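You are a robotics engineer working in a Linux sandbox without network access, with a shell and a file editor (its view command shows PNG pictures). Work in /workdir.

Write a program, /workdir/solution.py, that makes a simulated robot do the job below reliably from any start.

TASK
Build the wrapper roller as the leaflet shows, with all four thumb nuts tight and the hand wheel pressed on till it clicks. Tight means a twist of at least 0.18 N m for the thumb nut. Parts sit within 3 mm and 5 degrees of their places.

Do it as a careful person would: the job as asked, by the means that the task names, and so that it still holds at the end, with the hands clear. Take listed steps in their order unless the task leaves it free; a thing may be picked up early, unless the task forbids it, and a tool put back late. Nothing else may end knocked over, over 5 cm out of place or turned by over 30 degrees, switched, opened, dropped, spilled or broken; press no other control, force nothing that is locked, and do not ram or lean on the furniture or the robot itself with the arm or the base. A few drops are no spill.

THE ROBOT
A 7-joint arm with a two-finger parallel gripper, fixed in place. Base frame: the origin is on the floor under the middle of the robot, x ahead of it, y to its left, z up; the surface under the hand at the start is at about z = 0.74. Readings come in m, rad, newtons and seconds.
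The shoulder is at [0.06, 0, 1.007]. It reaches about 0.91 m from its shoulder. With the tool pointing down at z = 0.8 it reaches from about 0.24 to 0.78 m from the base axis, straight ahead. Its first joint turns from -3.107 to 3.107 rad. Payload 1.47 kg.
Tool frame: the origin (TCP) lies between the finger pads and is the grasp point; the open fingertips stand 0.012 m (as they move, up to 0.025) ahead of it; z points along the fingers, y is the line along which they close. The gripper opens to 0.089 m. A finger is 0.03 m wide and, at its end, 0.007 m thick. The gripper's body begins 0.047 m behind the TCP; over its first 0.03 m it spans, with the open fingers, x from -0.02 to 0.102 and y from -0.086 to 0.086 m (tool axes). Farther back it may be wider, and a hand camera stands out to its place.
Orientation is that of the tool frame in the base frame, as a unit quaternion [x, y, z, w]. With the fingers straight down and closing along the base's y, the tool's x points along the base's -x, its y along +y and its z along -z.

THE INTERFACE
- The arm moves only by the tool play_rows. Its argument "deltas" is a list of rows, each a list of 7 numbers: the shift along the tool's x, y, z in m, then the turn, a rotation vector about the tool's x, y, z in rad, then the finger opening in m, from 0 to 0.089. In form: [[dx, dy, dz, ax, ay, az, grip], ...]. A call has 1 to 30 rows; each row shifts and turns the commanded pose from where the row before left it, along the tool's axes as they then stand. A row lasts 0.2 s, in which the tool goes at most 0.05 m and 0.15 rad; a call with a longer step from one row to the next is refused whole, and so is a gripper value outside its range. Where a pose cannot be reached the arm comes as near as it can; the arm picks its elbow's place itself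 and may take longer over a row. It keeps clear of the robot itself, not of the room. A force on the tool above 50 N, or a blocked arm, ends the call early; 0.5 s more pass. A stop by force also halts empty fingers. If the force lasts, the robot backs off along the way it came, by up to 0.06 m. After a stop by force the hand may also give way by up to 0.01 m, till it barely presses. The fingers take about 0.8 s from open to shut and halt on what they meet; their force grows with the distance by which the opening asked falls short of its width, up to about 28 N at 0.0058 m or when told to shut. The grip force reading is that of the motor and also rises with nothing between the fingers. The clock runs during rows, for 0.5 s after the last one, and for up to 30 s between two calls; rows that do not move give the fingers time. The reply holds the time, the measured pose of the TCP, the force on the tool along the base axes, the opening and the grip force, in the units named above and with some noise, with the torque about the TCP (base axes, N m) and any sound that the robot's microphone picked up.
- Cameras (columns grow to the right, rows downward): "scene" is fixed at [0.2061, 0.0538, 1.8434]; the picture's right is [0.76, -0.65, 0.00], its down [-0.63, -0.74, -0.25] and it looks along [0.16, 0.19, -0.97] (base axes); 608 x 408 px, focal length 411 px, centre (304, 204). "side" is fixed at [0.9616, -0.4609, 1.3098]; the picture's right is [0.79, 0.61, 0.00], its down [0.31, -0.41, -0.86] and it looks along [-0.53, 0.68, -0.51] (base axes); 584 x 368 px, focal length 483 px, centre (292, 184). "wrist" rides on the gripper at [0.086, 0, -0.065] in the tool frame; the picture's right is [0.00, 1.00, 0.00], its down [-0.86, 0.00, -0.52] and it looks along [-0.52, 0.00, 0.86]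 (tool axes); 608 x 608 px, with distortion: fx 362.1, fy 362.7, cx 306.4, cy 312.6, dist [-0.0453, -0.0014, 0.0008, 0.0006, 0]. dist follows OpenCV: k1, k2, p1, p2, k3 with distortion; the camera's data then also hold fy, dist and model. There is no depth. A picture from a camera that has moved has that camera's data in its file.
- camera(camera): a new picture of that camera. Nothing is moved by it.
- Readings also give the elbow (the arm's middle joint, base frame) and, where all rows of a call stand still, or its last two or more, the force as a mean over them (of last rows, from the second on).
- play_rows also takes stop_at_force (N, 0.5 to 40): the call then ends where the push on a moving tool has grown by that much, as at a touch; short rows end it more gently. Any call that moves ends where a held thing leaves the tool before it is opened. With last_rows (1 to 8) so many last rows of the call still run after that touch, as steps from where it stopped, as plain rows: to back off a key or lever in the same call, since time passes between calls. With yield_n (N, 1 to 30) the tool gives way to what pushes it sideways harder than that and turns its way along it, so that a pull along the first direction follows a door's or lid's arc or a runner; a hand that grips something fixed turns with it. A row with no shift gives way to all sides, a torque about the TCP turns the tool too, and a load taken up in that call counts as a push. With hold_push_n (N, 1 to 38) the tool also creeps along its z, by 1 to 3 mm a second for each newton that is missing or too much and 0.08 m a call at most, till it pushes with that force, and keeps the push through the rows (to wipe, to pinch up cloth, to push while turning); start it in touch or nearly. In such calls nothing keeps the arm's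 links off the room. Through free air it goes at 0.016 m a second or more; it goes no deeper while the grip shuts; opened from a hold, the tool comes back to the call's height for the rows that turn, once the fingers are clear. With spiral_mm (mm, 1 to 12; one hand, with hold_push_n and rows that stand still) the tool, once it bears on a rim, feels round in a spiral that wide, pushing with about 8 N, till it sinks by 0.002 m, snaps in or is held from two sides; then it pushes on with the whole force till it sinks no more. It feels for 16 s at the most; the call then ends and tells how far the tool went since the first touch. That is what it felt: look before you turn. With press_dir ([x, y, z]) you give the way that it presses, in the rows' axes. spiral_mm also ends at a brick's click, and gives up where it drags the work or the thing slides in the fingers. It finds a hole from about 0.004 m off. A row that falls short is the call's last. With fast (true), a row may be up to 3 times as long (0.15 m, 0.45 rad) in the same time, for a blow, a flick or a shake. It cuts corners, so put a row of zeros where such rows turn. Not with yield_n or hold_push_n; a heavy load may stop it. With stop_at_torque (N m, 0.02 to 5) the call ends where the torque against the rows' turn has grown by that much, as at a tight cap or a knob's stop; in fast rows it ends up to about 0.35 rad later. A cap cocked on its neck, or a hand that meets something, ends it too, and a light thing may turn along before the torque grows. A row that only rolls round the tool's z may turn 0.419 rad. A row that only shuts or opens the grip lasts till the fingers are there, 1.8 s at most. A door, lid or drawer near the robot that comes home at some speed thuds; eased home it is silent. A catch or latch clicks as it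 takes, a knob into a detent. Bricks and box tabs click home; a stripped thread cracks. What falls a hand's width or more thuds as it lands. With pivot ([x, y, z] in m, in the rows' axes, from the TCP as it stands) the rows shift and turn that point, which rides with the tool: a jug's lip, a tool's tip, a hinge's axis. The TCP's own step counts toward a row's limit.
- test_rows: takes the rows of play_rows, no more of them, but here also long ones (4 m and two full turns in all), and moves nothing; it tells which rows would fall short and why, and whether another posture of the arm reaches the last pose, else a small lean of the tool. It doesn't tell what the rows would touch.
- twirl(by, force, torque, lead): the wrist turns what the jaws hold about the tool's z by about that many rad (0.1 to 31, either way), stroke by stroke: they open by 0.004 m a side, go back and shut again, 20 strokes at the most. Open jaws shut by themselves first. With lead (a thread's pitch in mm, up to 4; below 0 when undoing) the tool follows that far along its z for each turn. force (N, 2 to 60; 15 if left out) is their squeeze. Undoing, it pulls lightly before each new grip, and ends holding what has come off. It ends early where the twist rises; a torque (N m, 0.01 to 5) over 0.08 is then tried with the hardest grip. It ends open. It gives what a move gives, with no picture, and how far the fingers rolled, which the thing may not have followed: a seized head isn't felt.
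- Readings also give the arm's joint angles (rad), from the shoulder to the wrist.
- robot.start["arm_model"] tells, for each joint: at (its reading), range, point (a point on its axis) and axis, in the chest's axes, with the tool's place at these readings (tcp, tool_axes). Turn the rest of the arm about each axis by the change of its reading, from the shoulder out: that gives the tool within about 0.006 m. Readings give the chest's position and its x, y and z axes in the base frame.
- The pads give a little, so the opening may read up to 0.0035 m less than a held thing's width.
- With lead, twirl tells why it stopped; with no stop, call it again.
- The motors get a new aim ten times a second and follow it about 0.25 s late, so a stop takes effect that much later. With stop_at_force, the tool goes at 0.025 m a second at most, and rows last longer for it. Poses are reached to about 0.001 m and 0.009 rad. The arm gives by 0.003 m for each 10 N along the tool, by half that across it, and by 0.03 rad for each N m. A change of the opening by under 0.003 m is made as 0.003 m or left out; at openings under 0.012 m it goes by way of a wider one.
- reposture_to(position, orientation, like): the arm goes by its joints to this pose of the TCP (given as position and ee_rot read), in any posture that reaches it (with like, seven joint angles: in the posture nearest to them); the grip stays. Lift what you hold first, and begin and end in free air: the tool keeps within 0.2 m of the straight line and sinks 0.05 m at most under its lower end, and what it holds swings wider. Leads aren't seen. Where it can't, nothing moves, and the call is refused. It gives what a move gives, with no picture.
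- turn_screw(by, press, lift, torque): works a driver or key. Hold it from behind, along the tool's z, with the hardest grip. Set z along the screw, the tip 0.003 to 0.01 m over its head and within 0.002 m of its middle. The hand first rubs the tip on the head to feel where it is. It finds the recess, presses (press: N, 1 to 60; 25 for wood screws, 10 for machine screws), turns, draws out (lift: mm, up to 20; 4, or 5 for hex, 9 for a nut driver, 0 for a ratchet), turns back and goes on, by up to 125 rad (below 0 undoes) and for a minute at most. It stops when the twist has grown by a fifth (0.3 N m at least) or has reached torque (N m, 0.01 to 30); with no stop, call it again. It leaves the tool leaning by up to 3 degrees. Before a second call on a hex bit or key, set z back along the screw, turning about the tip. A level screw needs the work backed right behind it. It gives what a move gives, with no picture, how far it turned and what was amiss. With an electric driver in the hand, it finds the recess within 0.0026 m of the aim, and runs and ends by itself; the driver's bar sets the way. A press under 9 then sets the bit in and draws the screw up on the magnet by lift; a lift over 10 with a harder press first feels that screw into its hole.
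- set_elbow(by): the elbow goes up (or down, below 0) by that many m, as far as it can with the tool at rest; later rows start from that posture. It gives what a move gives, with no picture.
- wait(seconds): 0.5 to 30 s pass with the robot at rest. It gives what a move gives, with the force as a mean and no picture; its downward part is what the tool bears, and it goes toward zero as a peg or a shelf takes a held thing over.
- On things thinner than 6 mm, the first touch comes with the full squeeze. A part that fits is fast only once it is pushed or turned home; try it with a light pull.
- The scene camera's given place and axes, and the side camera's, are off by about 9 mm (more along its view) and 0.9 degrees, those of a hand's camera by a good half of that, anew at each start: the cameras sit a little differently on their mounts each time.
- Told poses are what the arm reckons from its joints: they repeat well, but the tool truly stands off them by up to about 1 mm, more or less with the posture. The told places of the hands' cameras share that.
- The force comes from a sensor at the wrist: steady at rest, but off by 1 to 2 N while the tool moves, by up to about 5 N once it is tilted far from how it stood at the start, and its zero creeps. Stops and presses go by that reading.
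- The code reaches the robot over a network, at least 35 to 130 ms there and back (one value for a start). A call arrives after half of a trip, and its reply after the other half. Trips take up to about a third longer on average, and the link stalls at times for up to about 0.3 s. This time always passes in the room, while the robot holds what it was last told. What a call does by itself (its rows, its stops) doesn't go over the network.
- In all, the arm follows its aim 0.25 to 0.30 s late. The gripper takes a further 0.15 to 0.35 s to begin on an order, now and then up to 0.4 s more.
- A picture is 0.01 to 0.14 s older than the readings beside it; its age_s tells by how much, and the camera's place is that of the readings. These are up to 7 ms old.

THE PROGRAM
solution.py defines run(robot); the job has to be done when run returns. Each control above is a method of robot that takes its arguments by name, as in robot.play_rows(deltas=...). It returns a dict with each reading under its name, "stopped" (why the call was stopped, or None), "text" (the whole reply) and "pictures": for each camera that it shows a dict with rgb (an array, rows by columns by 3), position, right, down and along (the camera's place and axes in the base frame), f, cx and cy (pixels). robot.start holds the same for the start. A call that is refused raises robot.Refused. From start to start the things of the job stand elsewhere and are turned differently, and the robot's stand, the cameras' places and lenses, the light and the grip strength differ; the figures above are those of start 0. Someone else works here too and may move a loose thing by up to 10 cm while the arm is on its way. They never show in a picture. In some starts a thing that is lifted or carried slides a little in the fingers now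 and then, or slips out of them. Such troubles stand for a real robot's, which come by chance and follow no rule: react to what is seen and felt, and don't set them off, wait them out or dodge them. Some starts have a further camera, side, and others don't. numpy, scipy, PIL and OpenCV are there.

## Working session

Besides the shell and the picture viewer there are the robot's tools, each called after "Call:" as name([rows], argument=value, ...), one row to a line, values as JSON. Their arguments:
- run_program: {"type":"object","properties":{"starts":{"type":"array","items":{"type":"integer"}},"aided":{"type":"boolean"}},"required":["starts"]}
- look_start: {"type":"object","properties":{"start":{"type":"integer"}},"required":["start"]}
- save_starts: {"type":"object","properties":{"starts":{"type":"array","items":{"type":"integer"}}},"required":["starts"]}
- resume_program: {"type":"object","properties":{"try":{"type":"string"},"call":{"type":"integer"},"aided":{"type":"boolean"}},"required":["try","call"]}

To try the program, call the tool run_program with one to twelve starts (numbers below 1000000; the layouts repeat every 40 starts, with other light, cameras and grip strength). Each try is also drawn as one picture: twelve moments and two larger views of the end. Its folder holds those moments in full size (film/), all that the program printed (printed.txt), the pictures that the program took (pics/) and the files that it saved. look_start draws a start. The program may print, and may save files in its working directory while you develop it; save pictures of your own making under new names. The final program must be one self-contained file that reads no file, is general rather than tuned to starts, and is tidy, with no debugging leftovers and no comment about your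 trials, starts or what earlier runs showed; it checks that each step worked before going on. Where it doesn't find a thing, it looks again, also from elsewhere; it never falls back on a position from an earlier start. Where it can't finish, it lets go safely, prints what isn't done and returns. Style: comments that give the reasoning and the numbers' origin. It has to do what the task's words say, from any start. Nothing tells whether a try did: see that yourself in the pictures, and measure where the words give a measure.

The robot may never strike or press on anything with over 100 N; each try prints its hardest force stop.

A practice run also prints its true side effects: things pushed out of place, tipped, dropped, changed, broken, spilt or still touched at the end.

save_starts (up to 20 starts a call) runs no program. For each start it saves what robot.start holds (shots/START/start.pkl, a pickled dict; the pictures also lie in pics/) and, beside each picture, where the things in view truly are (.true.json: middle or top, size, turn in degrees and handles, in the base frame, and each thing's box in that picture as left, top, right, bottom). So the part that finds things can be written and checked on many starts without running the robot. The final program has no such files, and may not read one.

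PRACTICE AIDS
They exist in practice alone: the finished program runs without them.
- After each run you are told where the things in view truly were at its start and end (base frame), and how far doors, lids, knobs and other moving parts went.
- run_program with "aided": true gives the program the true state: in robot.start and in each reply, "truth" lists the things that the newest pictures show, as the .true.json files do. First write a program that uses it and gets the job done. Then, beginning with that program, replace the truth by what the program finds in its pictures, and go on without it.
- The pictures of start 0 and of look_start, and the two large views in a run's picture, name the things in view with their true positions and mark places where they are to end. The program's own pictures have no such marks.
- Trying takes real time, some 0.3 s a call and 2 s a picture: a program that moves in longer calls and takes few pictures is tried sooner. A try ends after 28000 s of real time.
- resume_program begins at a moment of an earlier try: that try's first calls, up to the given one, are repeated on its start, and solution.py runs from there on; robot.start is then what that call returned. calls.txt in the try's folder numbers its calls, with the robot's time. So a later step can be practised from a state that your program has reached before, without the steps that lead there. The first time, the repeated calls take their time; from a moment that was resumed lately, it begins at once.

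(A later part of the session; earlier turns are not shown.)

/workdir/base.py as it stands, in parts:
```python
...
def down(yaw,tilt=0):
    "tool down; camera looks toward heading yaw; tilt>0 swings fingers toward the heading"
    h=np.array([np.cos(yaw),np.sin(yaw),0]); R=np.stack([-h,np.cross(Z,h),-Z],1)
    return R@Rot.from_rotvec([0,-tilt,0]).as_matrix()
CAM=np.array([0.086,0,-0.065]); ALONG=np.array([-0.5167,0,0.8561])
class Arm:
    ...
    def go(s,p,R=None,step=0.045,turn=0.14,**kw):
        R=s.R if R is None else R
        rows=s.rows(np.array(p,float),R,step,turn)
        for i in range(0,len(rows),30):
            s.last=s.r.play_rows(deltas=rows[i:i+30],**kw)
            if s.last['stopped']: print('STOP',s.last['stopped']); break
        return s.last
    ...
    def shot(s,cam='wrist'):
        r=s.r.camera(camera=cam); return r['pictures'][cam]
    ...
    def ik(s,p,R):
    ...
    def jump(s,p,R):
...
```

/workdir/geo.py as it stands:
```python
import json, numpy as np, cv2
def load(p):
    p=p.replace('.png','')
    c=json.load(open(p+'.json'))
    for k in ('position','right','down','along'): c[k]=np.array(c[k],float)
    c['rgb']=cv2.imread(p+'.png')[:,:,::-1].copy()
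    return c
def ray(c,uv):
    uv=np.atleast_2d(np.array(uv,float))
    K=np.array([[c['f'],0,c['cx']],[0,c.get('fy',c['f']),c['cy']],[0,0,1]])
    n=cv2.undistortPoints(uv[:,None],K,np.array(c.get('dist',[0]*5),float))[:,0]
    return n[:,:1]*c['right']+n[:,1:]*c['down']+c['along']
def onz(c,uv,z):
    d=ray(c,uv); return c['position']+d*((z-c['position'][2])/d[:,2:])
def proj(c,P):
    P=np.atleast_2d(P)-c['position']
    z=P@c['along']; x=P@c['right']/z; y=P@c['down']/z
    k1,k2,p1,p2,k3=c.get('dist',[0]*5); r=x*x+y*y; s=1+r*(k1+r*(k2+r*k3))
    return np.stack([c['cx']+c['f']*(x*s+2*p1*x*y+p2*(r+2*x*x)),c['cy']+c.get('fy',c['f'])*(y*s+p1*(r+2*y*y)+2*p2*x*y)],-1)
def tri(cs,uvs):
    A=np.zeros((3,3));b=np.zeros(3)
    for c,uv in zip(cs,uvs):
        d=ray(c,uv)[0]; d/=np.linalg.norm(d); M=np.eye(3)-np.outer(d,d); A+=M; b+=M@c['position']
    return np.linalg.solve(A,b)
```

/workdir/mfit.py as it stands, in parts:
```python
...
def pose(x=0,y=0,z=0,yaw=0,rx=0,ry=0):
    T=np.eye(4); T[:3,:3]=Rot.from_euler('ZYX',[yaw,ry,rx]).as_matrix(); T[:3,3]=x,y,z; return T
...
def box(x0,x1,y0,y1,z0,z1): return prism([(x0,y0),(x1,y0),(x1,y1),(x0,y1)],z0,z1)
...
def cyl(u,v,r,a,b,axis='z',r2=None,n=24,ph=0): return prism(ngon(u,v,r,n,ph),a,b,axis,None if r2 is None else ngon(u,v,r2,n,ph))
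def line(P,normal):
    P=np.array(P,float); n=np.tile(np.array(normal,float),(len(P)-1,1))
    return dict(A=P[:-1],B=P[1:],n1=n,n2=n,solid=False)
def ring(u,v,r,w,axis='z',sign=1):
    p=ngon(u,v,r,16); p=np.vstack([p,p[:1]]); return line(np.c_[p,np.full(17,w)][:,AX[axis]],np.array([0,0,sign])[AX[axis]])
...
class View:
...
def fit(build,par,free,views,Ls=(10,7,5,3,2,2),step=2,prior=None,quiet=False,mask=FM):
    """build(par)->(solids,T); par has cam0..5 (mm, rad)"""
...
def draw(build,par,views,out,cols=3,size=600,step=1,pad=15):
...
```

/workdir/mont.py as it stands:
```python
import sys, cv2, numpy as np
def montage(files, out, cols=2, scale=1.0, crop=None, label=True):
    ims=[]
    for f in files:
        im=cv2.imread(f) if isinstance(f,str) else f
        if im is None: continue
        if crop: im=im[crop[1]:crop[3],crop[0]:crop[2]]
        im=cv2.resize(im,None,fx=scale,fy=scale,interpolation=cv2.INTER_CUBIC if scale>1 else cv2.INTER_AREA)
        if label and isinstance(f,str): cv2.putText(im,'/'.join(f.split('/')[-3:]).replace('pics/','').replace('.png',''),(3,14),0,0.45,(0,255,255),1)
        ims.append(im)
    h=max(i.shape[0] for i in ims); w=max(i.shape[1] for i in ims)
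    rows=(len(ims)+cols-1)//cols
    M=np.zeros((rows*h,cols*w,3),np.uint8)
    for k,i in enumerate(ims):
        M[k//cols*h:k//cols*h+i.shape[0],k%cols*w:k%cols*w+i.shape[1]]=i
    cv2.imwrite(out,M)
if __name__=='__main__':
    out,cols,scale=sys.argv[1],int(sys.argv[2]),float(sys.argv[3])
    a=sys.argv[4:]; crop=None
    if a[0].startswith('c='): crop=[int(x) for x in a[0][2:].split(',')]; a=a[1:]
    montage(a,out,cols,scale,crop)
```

View /workdir/v/a.png

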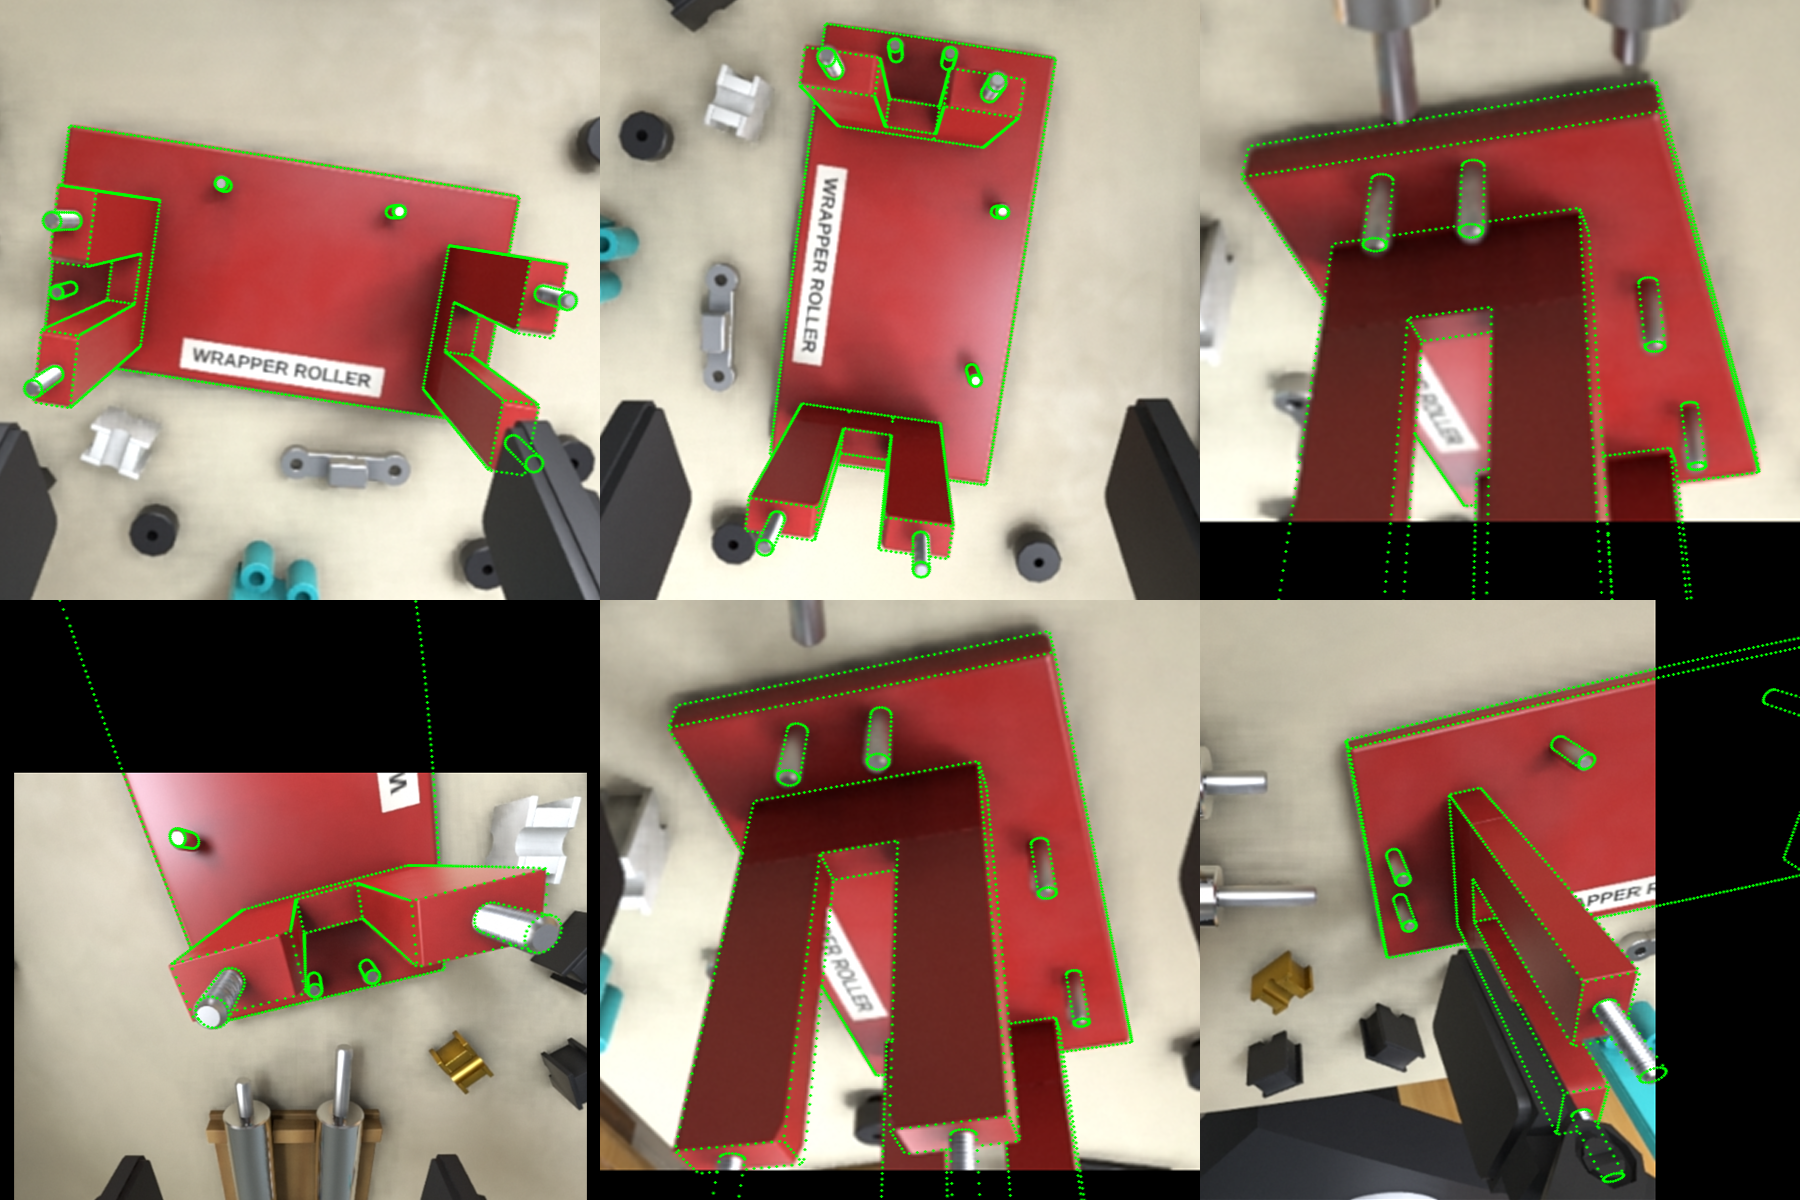

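```bash
cd /workdir; python3 - <<'E'
from geo import *
import glob
for s in (5,):
    a=load(f'shots/{s}/pics/000_scene'); b=load(f'shots/{s}/pics/000_side')
    for t in json.load(open(f'shots/{s}/pics/000_side.true.json'))['things']: print(t['name'],t['centre'],t['yaw'])
    print('wheel',tri([a,b],[(1087-608,584-408),(1009-584,668-368)]))
    print(onz(a,[(838-608,505-408),(1030-608,483-408)],.74), onz(b,[(1043-584,617-368)],.74))
E
python3 mont.py v/a.png 2 1.5 shots/5/pics/000_{scene,side}.png
```

```text
red roller frame [0.54, -0.181, 0.809] -91.0
brass bearing [0.278, 0.256, 0.749] -87.0
brass bearing [0.454, -0.003, 0.749] -35.0
white bearing [0.339, 0.242, 0.755] 34.0
white bearing [0.371, 0.046, 0.755] 152.0
black bearing [0.413, -0.125, 0.754] 133.0
black bearing [0.36, -0.015, 0.754] 54.0
drive roller [0.527, 0.104, 0.761] -97.0
upper roller [0.588, 0.107, 0.761] -97.0
steel yoke [0.342, 0.107, 0.75] 114.0
steel yoke [0.306, -0.121, 0.75] -118.0
feed table [0.574, -0.526, 0.777] 87.0
teal gear guard [0.41, -0.249, 0.79] -120.0
thumb nut [0.363, -0.404, 0.749] -69.0
thumb nut [0.655, -0.341, 0.749] 153.0
thumb nut [0.6, -0.346, 0.749] -30.0
wheel [ 0.47822433 -0.52593236  0.76939913]
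[[ 0.72582508 -0.03226114  0.74      ]
 [ 0.72514313 -0.45547802  0.74      ]] [[ 0.73383528 -0.44395574  0.74      ]]
```

View /workdir/v/a.png

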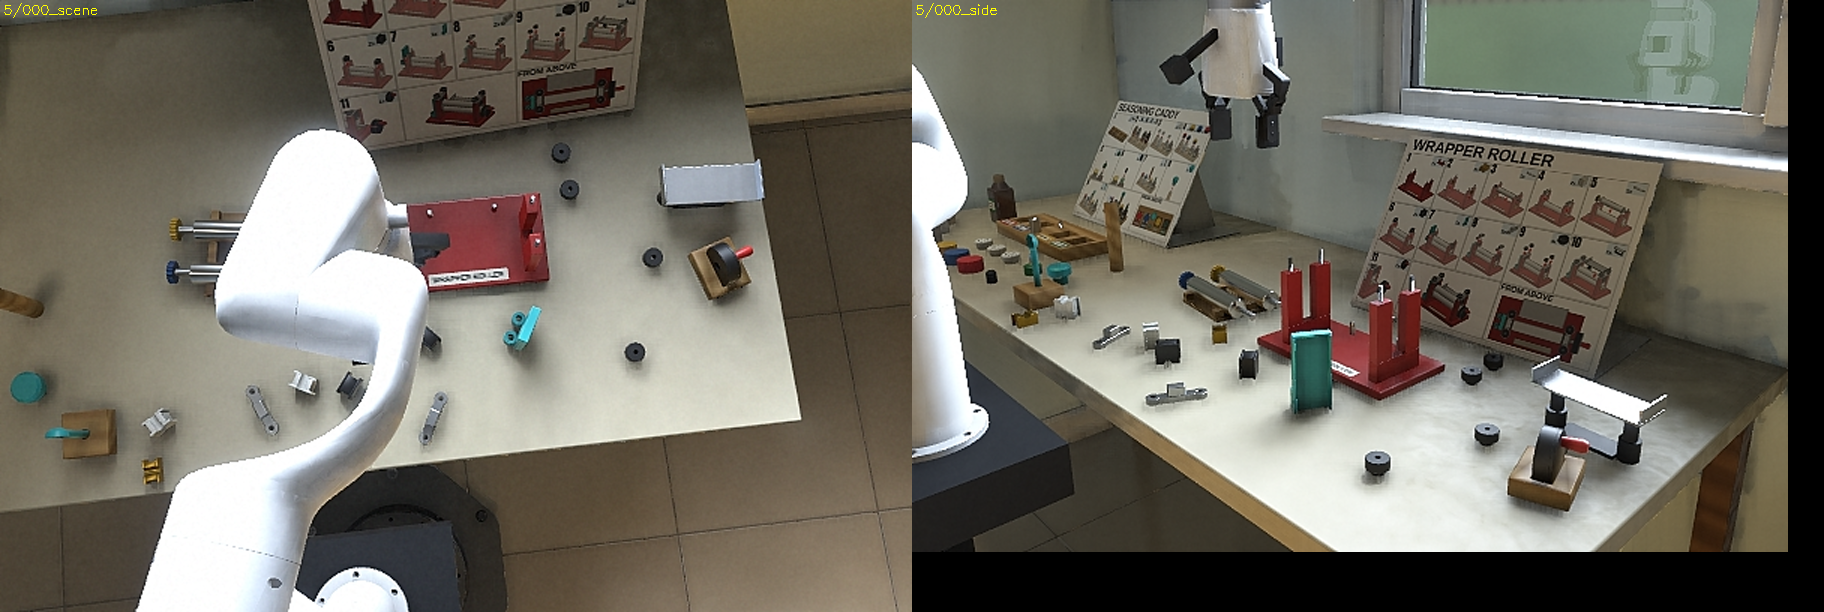

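```bash
cd /workdir; cat base.py > solution.py; cat >> solution.py <<'E'
def run(robot):
    a=Arm(robot)
    def view(name,t,dist,R,zmin=0.80):
        p=np.array(t)-R@(CAM+ALONG*dist)
        q=a.ik(p,R)
        if q is None: print(name,'unreachable'); return
        if p[2]<zmin: print(name,'low'); return
        if abs(q-a.last['joint angles']).max()<0.7 and name=='leaf': a.go(p,R)
        else:
            if a.p[2]<0.95: a.go([*a.p[:2],0.96])
            if not a.jump([p[0],p[1],max(p[2],0.96)],R): return
            a.go(p,R)
        a.shot(); print(name,a.last['time'],np.round((a.p-p)*1e3,1))
    BL=np.array([.73,-.03,.74]); BR=np.array([.73,-.45,.74]); TL=BL+[.145,0,.27]
    u=BR-BL; v=TL-BL
    R=down(0.05,np.radians(30))
    for uu,vv in ((.55,.7),(.8,.7),(.8,.45)):
        view('leaf',BL+u*uu+v*vv,.18,R,0.86)
    view('leaf',BL+u*.8+v*.2,.16,down(0.05,np.radians(20)),0.83)
    view('leaf',BL+u*.45+v*.2,.16,down(0.05,np.radians(20)),0.83)
    a.go([.6,-.2,1.0])
    F=np.array([.54,-.181,.79])
    for h in range(4):
        view('frame',F,.25+.03*h,down(np.radians(90*h+20)))
    for h in range(2):
        view('frame',F,.3,down(np.radians(180*h+80),-.4))
    view('slot',[.535,-.275,.85],.15,down(np.radians(-91),.5),.89)
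    W=[.478,-.526,.77]
    for h in range(6): view('wheel',W,.18,down(np.radians(60*h),0),.83)
    for h in (-90,-65,-120,-10): view('wheel',W,.19,down(np.radians(h),.6),.83)
    T=[.574,-.526,.777]
    for h in range(6): view('table',T,.21,down(np.radians(60*h),0),.85)
    for h in (-90,0,-60): view('table',T,.2,down(np.radians(h),.65),.85)
    view('nut',[.363,-.404,.749],.13,down(np.radians(-90),.65),.775)
    view('yoke',[.306,-.121,.75],.13,down(np.radians(-30),.45),.775)
    view('gear',[.527,.21,.761],.14,down(np.radians(0),.3),.79)
    view('shaft',[.515,0.0,.761],.13,down(np.radians(83),0),.79)
E
```

```text
(no output)
```

Call:
run_program(starts=[5])

```text
start 5: the program ran to its end; ended at 139 s after 96 calls; force stops 0; side effects: none; picture: runs/004_start5/film.png
truly, at the start (base frame, m): red roller frame middle [0.54, -0.181, 0.809], turned -91.0 degrees; brass bearing middle [0.278, 0.256, 0.749], turned -87.0 degrees; brass bearing middle [0.454, -0.003, 0.749], turned -35.0 degrees; white bearing middle [0.339, 0.242, 0.755], turned 34.0 degrees; white bearing middle [0.371, 0.046, 0.755], turned 152.0 degrees; black bearing middle [0.413, -0.125, 0.754], turned 133.0 degrees; black bearing middle [0.36, -0.015, 0.754], turned 54.0 degrees; drive roller middle [0.527, 0.104, 0.761], turned -97.0 degrees; upper roller middle [0.588, 0.107, 0.761], turned -97.0 degrees; steel yoke middle [0.342, 0.107, 0.75], turned 114.0 degrees; steel yoke middle [0.306, -0.121, 0.75], turned -118.0 degrees; feed table middle [0.574, -0.526, 0.777], turned 87.0 degrees; teal gear guard middle [0.41, -0.249, 0.79], turned -120.0 degrees; thumb nut middle [0.363, -0.404, 0.749], turned -69.0 degrees; thumb nut middle [0.655, -0.341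, 0.749], turned 153.0 degrees; thumb nut middle [0.6, -0.346, 0.749], turned -30.0 degrees
truly, at the end (base frame, m): red roller frame middle [0.54, -0.181, 0.809], turned -91.0 degrees; brass bearing middle [0.278, 0.256, 0.749], turned -87.0 degrees; brass bearing middle [0.454, -0.003, 0.749], turned -35.0 degrees; white bearing middle [0.339, 0.242, 0.755], turned 34.0 degrees; white bearing middle [0.371, 0.046, 0.755], turned 152.0 degrees; black bearing middle [0.413, -0.125, 0.754], turned 133.0 degrees; black bearing middle [0.36, -0.015, 0.754], turned 54.0 degrees; drive roller middle [0.527, 0.104, 0.761], turned -97.0 degrees; upper roller middle [0.588, 0.107, 0.761], turned -97.0 degrees; steel yoke middle [0.342, 0.107, 0.75], turned 114.0 degrees; steel yoke middle [0.306, -0.121, 0.75], turned -118.0 degrees; feed table middle [0.574, -0.526, 0.777], turned 87.0 degrees; teal gear guard middle [0.41, -0.249, 0.79], turned -120.0 degrees; thumb nut middle [0.363, -0.404, 0.749], turned -69.0 degrees; thumb nut middle [0.655, -0.341, 0.749], turned 153.0 degrees; thumb nut middle [0.6, -0.346, 0.749], turned -30.0 degrees
leaf 3.0 [ 0.9 -0.2  1. ]
leaf unreachable
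leaf 5.2 [ 0.5  1.7 -1.2]
leaf 7.2 [-0.2 -1.2 -0.1]
leaf 8.7 [-1.5 -3.1  0.6]
frame 12.7 [ 0.4  0.7 -0.1]
frame 17.1 [ 0.  -0.3 -0. ]
frame 20.5 [-0.  -0.3  0.7]
frame 24.1 [ 0.3  0.5 -0.5]
frame 30.3 [ 0.1 -0.2 -0.2]
frame 36.4 [ 0.3 -0.3  0. ]
slot 39.5 [-0.  -0.3  0.6]
wheel 47.3 [ 0.2  1.  -0.2]
wheel 52.2 [ 0.   0.1 -0.2]
wheel 57.0 [ 0.4 -0.1  1. ]
wheel 62.4 [ 0.9 -0.5  1.1]
wheel 68.1 [ 0.2  1.  -0.3]
wheel 73.7 [ 0.4 -0.3  0.6]
wheel 78.5 [-0.3 -0.9  1.2]
wheel 83.0 [ 0.6 -0.7 -0.4]
wheel 88.5 [-0.4 -0.2  0.3]
wheel 95.6 [ 0.1 -0.2  0.7]
table unreachable
table unreachable
table unreachable
table unreachable
table unreachable
table unreachable
table 103.3 [ 0.1 -0.5  0.3]
table 111.6 [-0.1 -0.2  2.3]
table 120.6 [-1.1 -0.5  0.6]
nut 125.3 [-0.8  1.6 -0.3]
yoke unreachable
gear 130.7 [ 1.8 -0.6  1.1]
shaft 139.3 [-0.1  1.   0.4]
```

```bash
cd /workdir; cat > lst.py <<'E'
import glob,sys
def pics(run):
    ok=[l.split()[0] for l in open(run+'/printed.txt') if '[' in l and 'refused' not in l]
    fs=sorted(glob.glob(run+'/pics/*_wrist.png'))[1:]
    d={}
    for f,l in zip(fs,ok): d.setdefault(l,[]).append(f)
    return d
E
python3 - <<'E'
import cv2
from mont import *
from lst import *
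d=pics('runs/004_start5'); print({k:[f[-13:-10] for f in v] for k,v in d.items()})
montage([cv2.imread(f)[::-1,::-1].copy() for f in d['leaf']],'v/a.png',2,1.5)
montage([cv2.imread(f)[::-1,::-1][100:500,100:500].copy() for f in d['wheel'][5:]+d['table']+d['nut']+d['slot']+d['gear']+d['shaft']],'v/b.png',4,1.15)
E
```

```text
{'leaf': ['003', '006', '008', '010'], 'frame': ['015', '020', '023', '027', '031', '035'], 'slot': ['038'], 'wheel': ['044', '049', '053', '058', '063', '068', '072', '077', '082', '087'], 'table': ['092', '097', '102'], 'nut': ['106'], 'gear': ['111'], 'shaft': ['117']}
```

View /workdir/v/a.png

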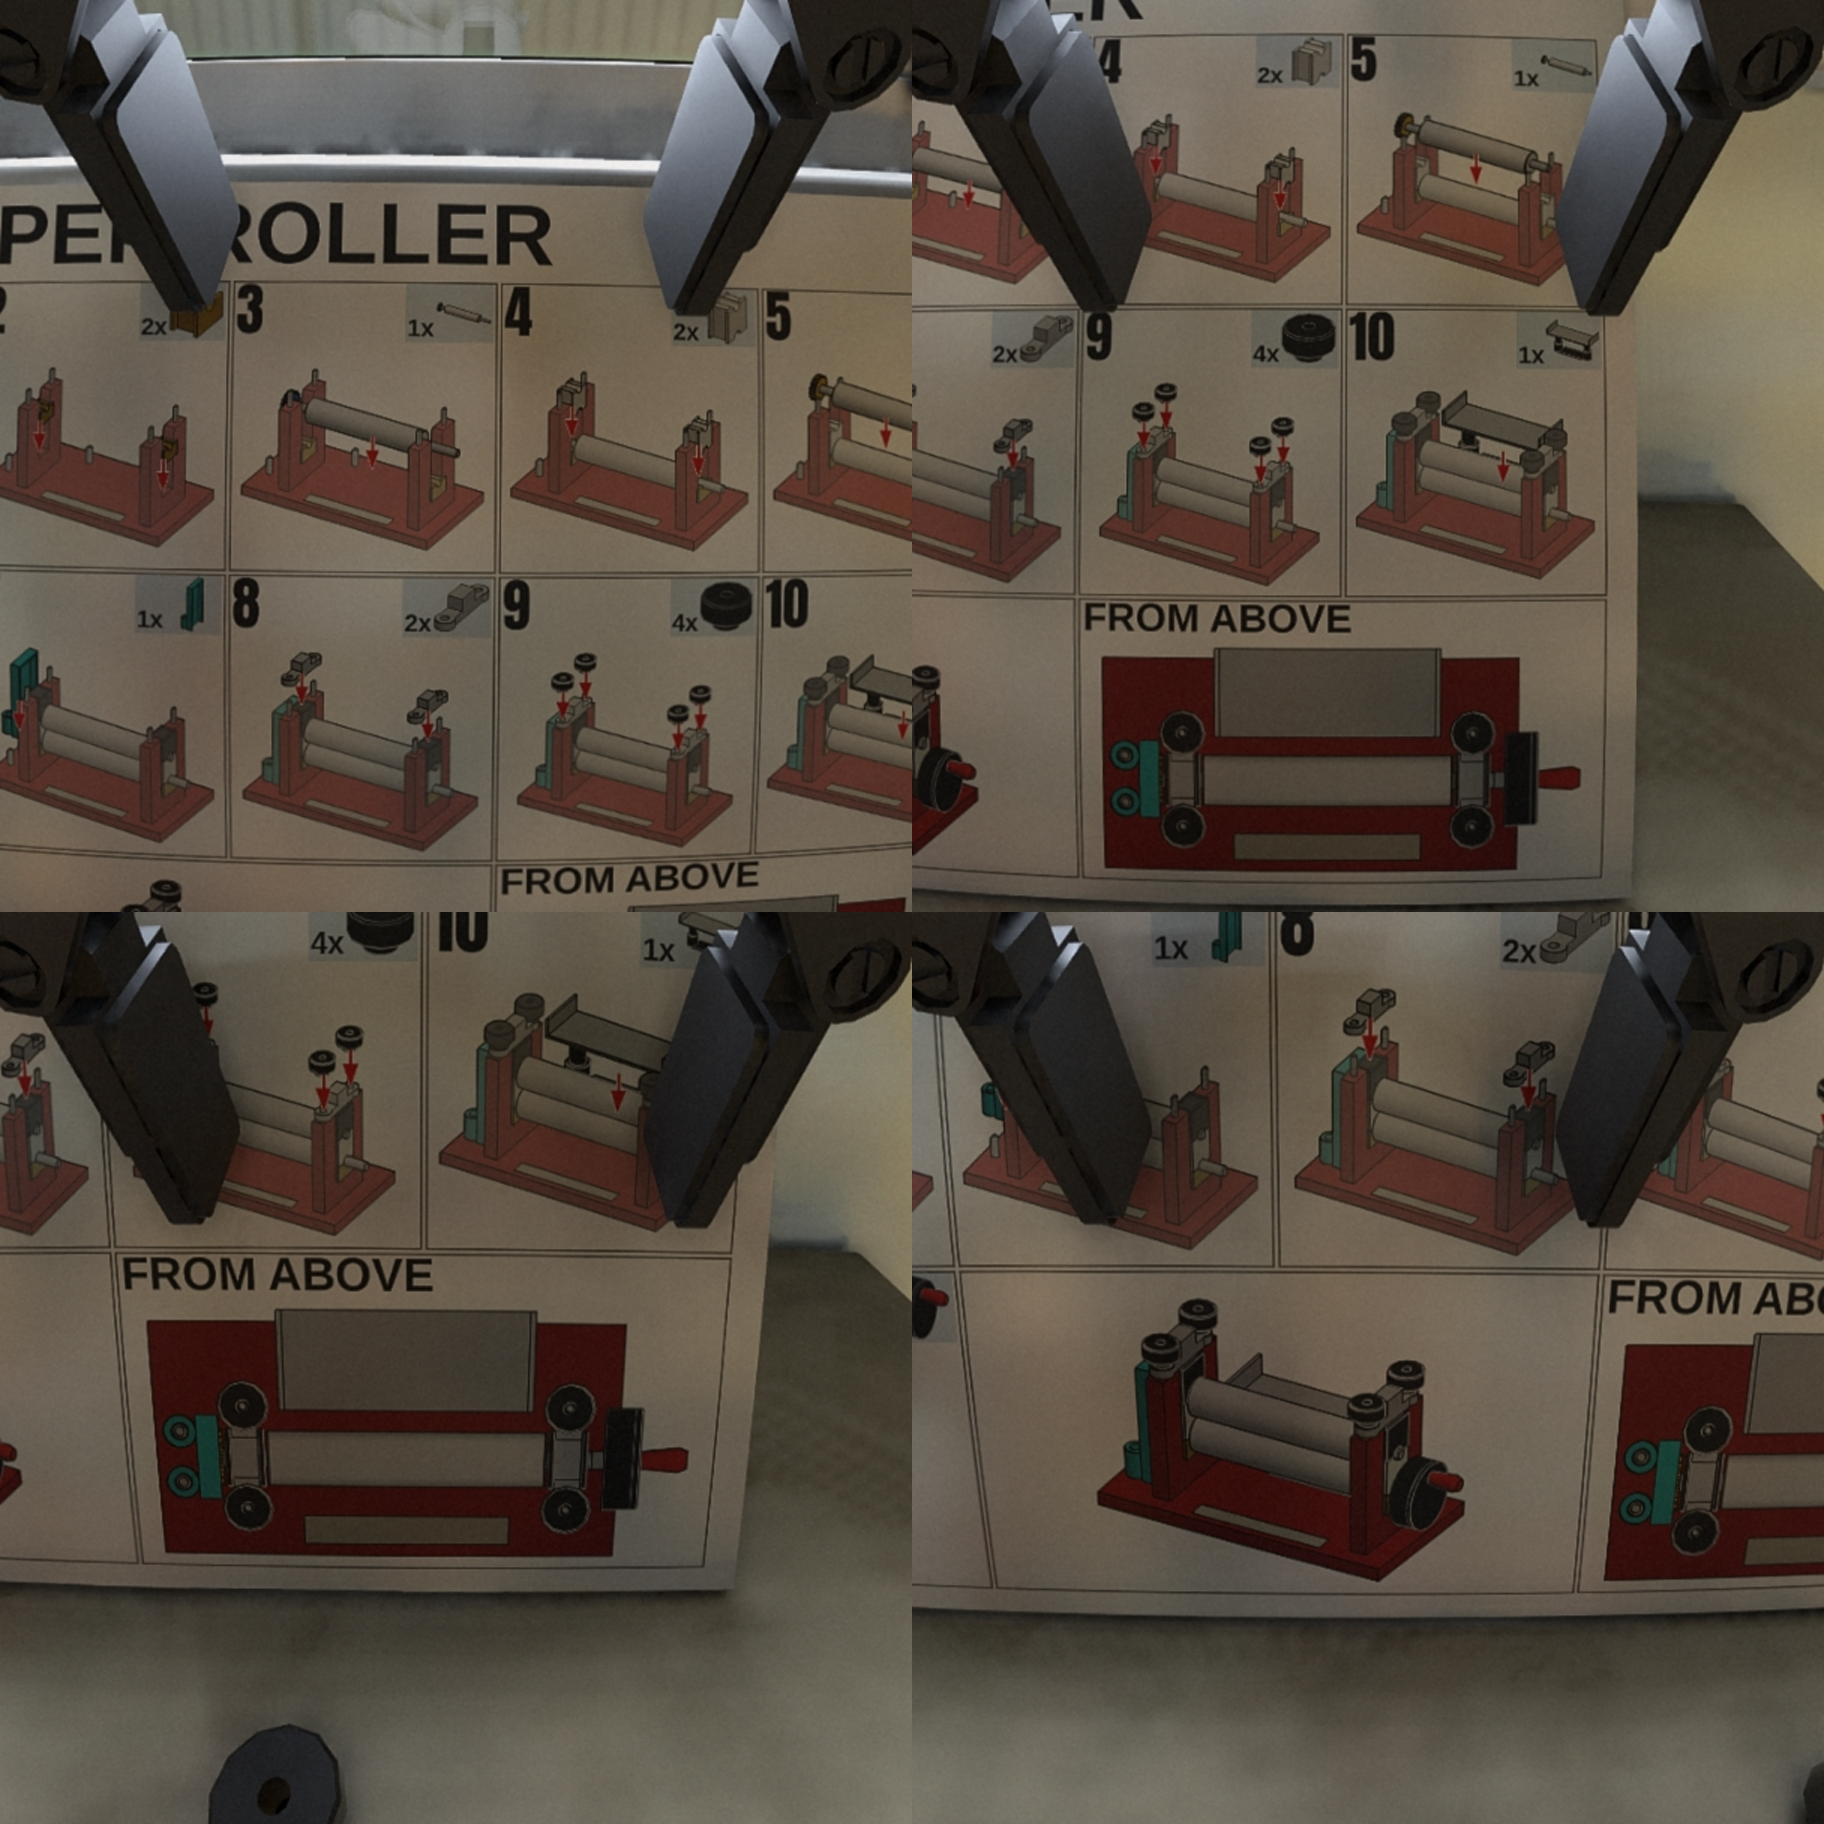

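View /workdir/v/b.png

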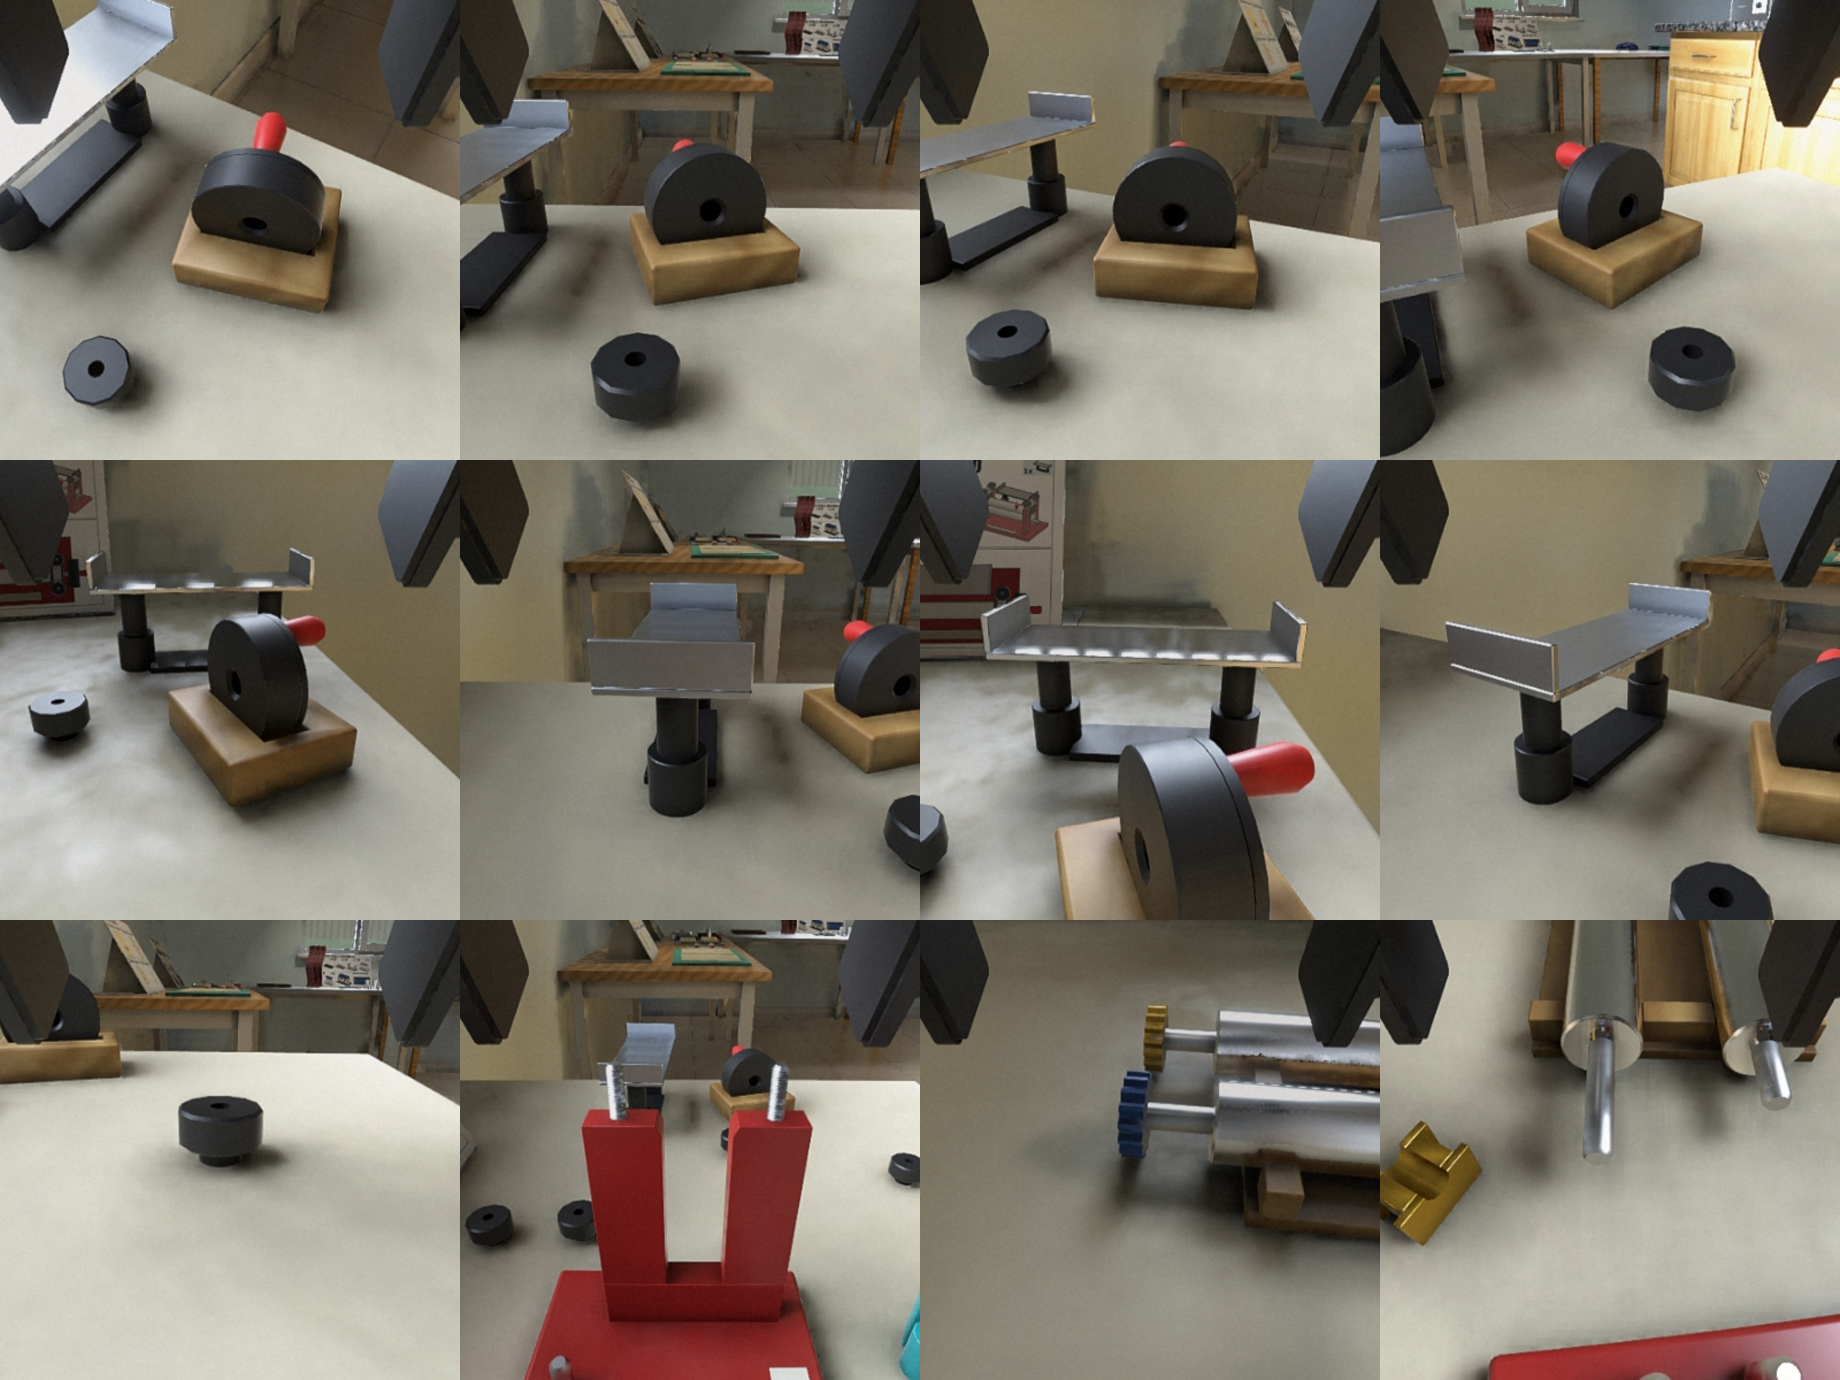

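```bash
cd /workdir; cat > m_parts.py <<'E'
from m_frame import *
C=['c%d'%i for i in range(6)]
def P(p): return pose(p['x'],p['y'],p['z'],np.radians(p['yaw']))
def bearing(p):
    s=[box(-p['w']+p['f'],p['w']-p['f'],-p['c'],p['c'],0,p['h'])]
    for g in (-1,1):
        a,b=sorted([g*p['w'],g*(p['w']-p['f'])]); s.append(box(a,b,-p['l'],p['l'],0,p['h']))
    if 'g' in p:
        for g in (-1,1): s.append(line([(-p['w'],g*p['g'],p['h']),(p['w'],g*p['g'],p['h'])],(0,0,1)))
    return s,P(p)
def yoke(p):
    s=[box(-p['w'],p['w'],-p['sy'],p['sy'],0,p['h']),box(-p['bw'],p['bw'],-p['bl'],p['bl'],p['h'],p['bh'])]
    for g in (-1,1): s+=[cyl(0,g*p['sy'],p['r'],0,p['h']),ring(0,g*p['sy'],p['hr'],p['h'])]
    return s,P(p)
def nut(p):
    return [cyl(0,0,p['r'],p['n'],p['h'],n=12),cyl(0,0,p['nr'],0,p['n']),ring(0,0,p['hr'],p['h'])],P(p)
def guard(p):
    s=[box(p['x0'],p['x1'],-p['w'],p['w'],0,p['h'])]
    for g in (-1,1): s+=[cyl(0,g*p['gy'],p['r'],0,p['sh']),ring(0,g*p['gy'],p['hr'],p['sh'])]
    return s,P(p)
def table(p):
    s=[box(-p['l'],p['l'],p['y0'],p['y1'],p['z0'],p['z1']),box(-p['fl'],p['fl'],p['f0'],p['f1'],0,p['fh'])]
    for g in (-1,1):
        a,b=sorted([g*p['l'],g*(p['l']-p['t'])])
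        s+=[box(a,b,p['y0'],p['y1'],p['z1'],p['h']),cyl(g*p['px'],0,p['r'],0,p['sh']),cyl(g*p['px'],0,p['lr'],p['sh'],p['z0'])]
    return s,P(p)
def wheel(p):
    s=[cyl(0,p['zc'],p['r'],-p['t'],p['t'],'x',n=32),ring(0,p['zc'],p['hr'],-p['t'],'x',-1),cyl(p['hy'],p['zc']+p['hz'],p['h1'],p['t'],p['hl'],'x',r2=p['h2'],n=16)]
    s+=[box(p['b0'],p['b1'],-p['bw'],p['bw'],0,p['bh'])]
    return s,P(p)
def roller(p,pre=''):
    zc=p['zc']
    s=[cyl(0,zc,p['r'],-p['l'],p['l'],'x',n=32),cyl(0,zc,p['sr'],p['g1'],p['e'],'x'),cyl(0,zc,p['gr'],p['g0'],p['g1'],'x')]
    return s,P(p)
if __name__=='__main__':
    f=pickle.load(open('pf2.pkl','rb'))
    # z of the table is known to be 740: pin plate thickness by the overall height
    f.update(h=12,floor=38,top=116.5,stop=136)
    V=[View('runs/003_start0/pics/%03d_wrist'%n) for n in (7,11,14,18,21,25,28,32,36,39,43,46,193,211,206,215,144,184)]
    f=fit(frame,f,['x','y','yaw']+C+['top','floor','stop','ptop','gtop'],V,(4,3,2,2),step=3)
    c0={k:f[k] for k in C}
    V=[View('runs/004_start5/pics/%03d_wrist'%n) for n in (15,20,23,27,31,35,38)]
    g=dict(f,x=540-8.5,y=-181-10,yaw=-91,**{k:0 for k in C})
    g=fit(frame,g,['x','y','yaw']+C,V,(14,10,8,6,4,3,2),step=3)
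    g=fit(frame,g,['x','y','yaw']+C+['top','floor','stop','ptop','gtop','h'],V,(3,2),step=3)
    c5={k:g[k] for k in C}
    pickle.dump((c0,c5),open('cal.pkl','wb'))
    draw(frame,g,V[1:],'v/a.png',step=2)
E
python3 m_parts.py
cat > t.py <<'E'
from m_parts import *
from mont import montage
c0,c5=pickle.load(open('cal.pkl','rb'))
def go(name,b,p,run,ns,fixed=(),Ls=(8,6,4,3,2,2)):
    V=[View('runs/%s/pics/%03d_wrist'%(run,n)) for n in ns]
    dims=[k for k in p if k not in ('x','y','z','yaw') and k not in fixed]
    p=dict(p,**(c0 if run.endswith('0') else c5),z=740)
    vs=['v%d_%d'%(k,i) for k in range(len(V)) for i in range(3)]
    p=fit(b,p,['x','y','yaw'],V,(14,10,8),step=1,quiet=True)
    print(name); p=fit(b,p,['x','y','yaw']+dims+vs,V,Ls,step=1,prior={k:8 for k in vs})
    draw(b,p,V[:5],'v/%s.png'%name,cols=5,size=360,pad=8); return p
R='003_start0'
if __name__=='__main__':
  go('brass',bearing,dict(x=90,y=395,yaw=128,w=10.5,l=16,f=2.7,c=12,h=18,g=5),R,(50,55,60,65))
  go('white',bearing,dict(x=153,y=535,yaw=20,w=10.5,l=16,f=2.7,c=12,h=31,g=5),R,(67,72,77,82,87))
  go('black',bearing,dict(x=267,y=259,yaw=-114,w=10.5,l=16,f=2.7,c=12,h=28),R,(92,97,102,107,111))
  go('yoke',yoke,dict(x=201,y=438,yaw=-113,w=7,sy=28,h=7,bw=6,bl=11,bh=20,r=9,hr=3.5),R,(116,120,125,130))
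  go('nut',nut,dict(x=586,y=34,yaw=35,r=13.5,n=5,h=18,nr=7,hr=3),R,(171,175,180,184))
  montage(['v/%s.png'%n for n in 'brass white black yoke nut'.split()],'v/a.png',1,label=False)
E
python3 t.py
```

```text
rms 0.36 inl 0.75 x=515.82(0.01) y=201.35(0.01) yaw=-44.95(0.01) c0=3.94(0.04) c1=-5.40(0.05) c2=-3.07(0.05) c3=1.94(0.17) c4=0.89(0.16) c5=3.51(0.16) top=116.52(0.06) floor=38.44(0.13) stop=135.77(0.10) ptop=32.30(0.18) gtop=32.06(0.19)
rms 0.36 inl 0.73 x=530.38(0.02) y=-190.04(0.02) yaw=-90.78(0.02) c0=-2.59(0.08) c1=-3.65(0.10) c2=-1.49(0.06) c3=-3.45(0.34) c4=-1.25(0.29) c5=-5.47(0.36)
rms 0.35 inl 0.75 x=530.39(0.02) y=-190.01(0.02) yaw=-90.77(0.02) c0=-2.58(0.08) c1=-3.18(0.14) c2=-1.94(0.11) c3=-2.59(0.40) c4=-1.28(0.29) c5=-5.72(0.36) top=117.26(0.13) floor=39.39(0.21) stop=136.11(0.15) ptop=32.77(0.32) gtop=31.89(0.47) h=12.26(0.13)
brass
rms 0.29 inl 0.88 x=88.93(0.19) y=394.46(0.19) yaw=128.50(0.11) w=10.17(0.04) l=15.72(0.05) f=2.73(0.06) c=11.66(0.06) h=17.37(0.11) g=5.28(0.05)
white
rms 0.29 inl 0.85 x=152.53(0.17) y=534.84(0.17) yaw=20.09(0.09) w=10.28(0.04) l=15.87(0.04) f=2.85(0.05) c=11.93(0.04) h=29.50(0.18) g=5.35(0.03)
black
rms 0.26 inl 0.88 x=266.40(0.17) y=259.55(0.16) yaw=-113.67(0.09) w=10.26(0.03) l=15.70(0.04) f=2.82(0.06) c=11.85(0.04) h=27.28(0.11)
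yoke
rms 0.38 inl 0.70 x=200.08(0.19) y=437.69(0.19) yaw=-113.14(0.07) w=6.73(0.05) sy=27.91(0.06) h=7.06(0.14) bw=5.64(0.04) bl=10.19(0.06) bh=19.41(0.14) r=8.83(0.04) hr=3.52(0.05)
nut
rms 0.22 inl 0.94 x=584.92(0.19) y=33.57(0.19) yaw=35.29(0.72) r=13.41(0.04) n=5.44(0.31) h=15.39(0.27) nr=7.00(7.07) hr=2.42(0.12)
```

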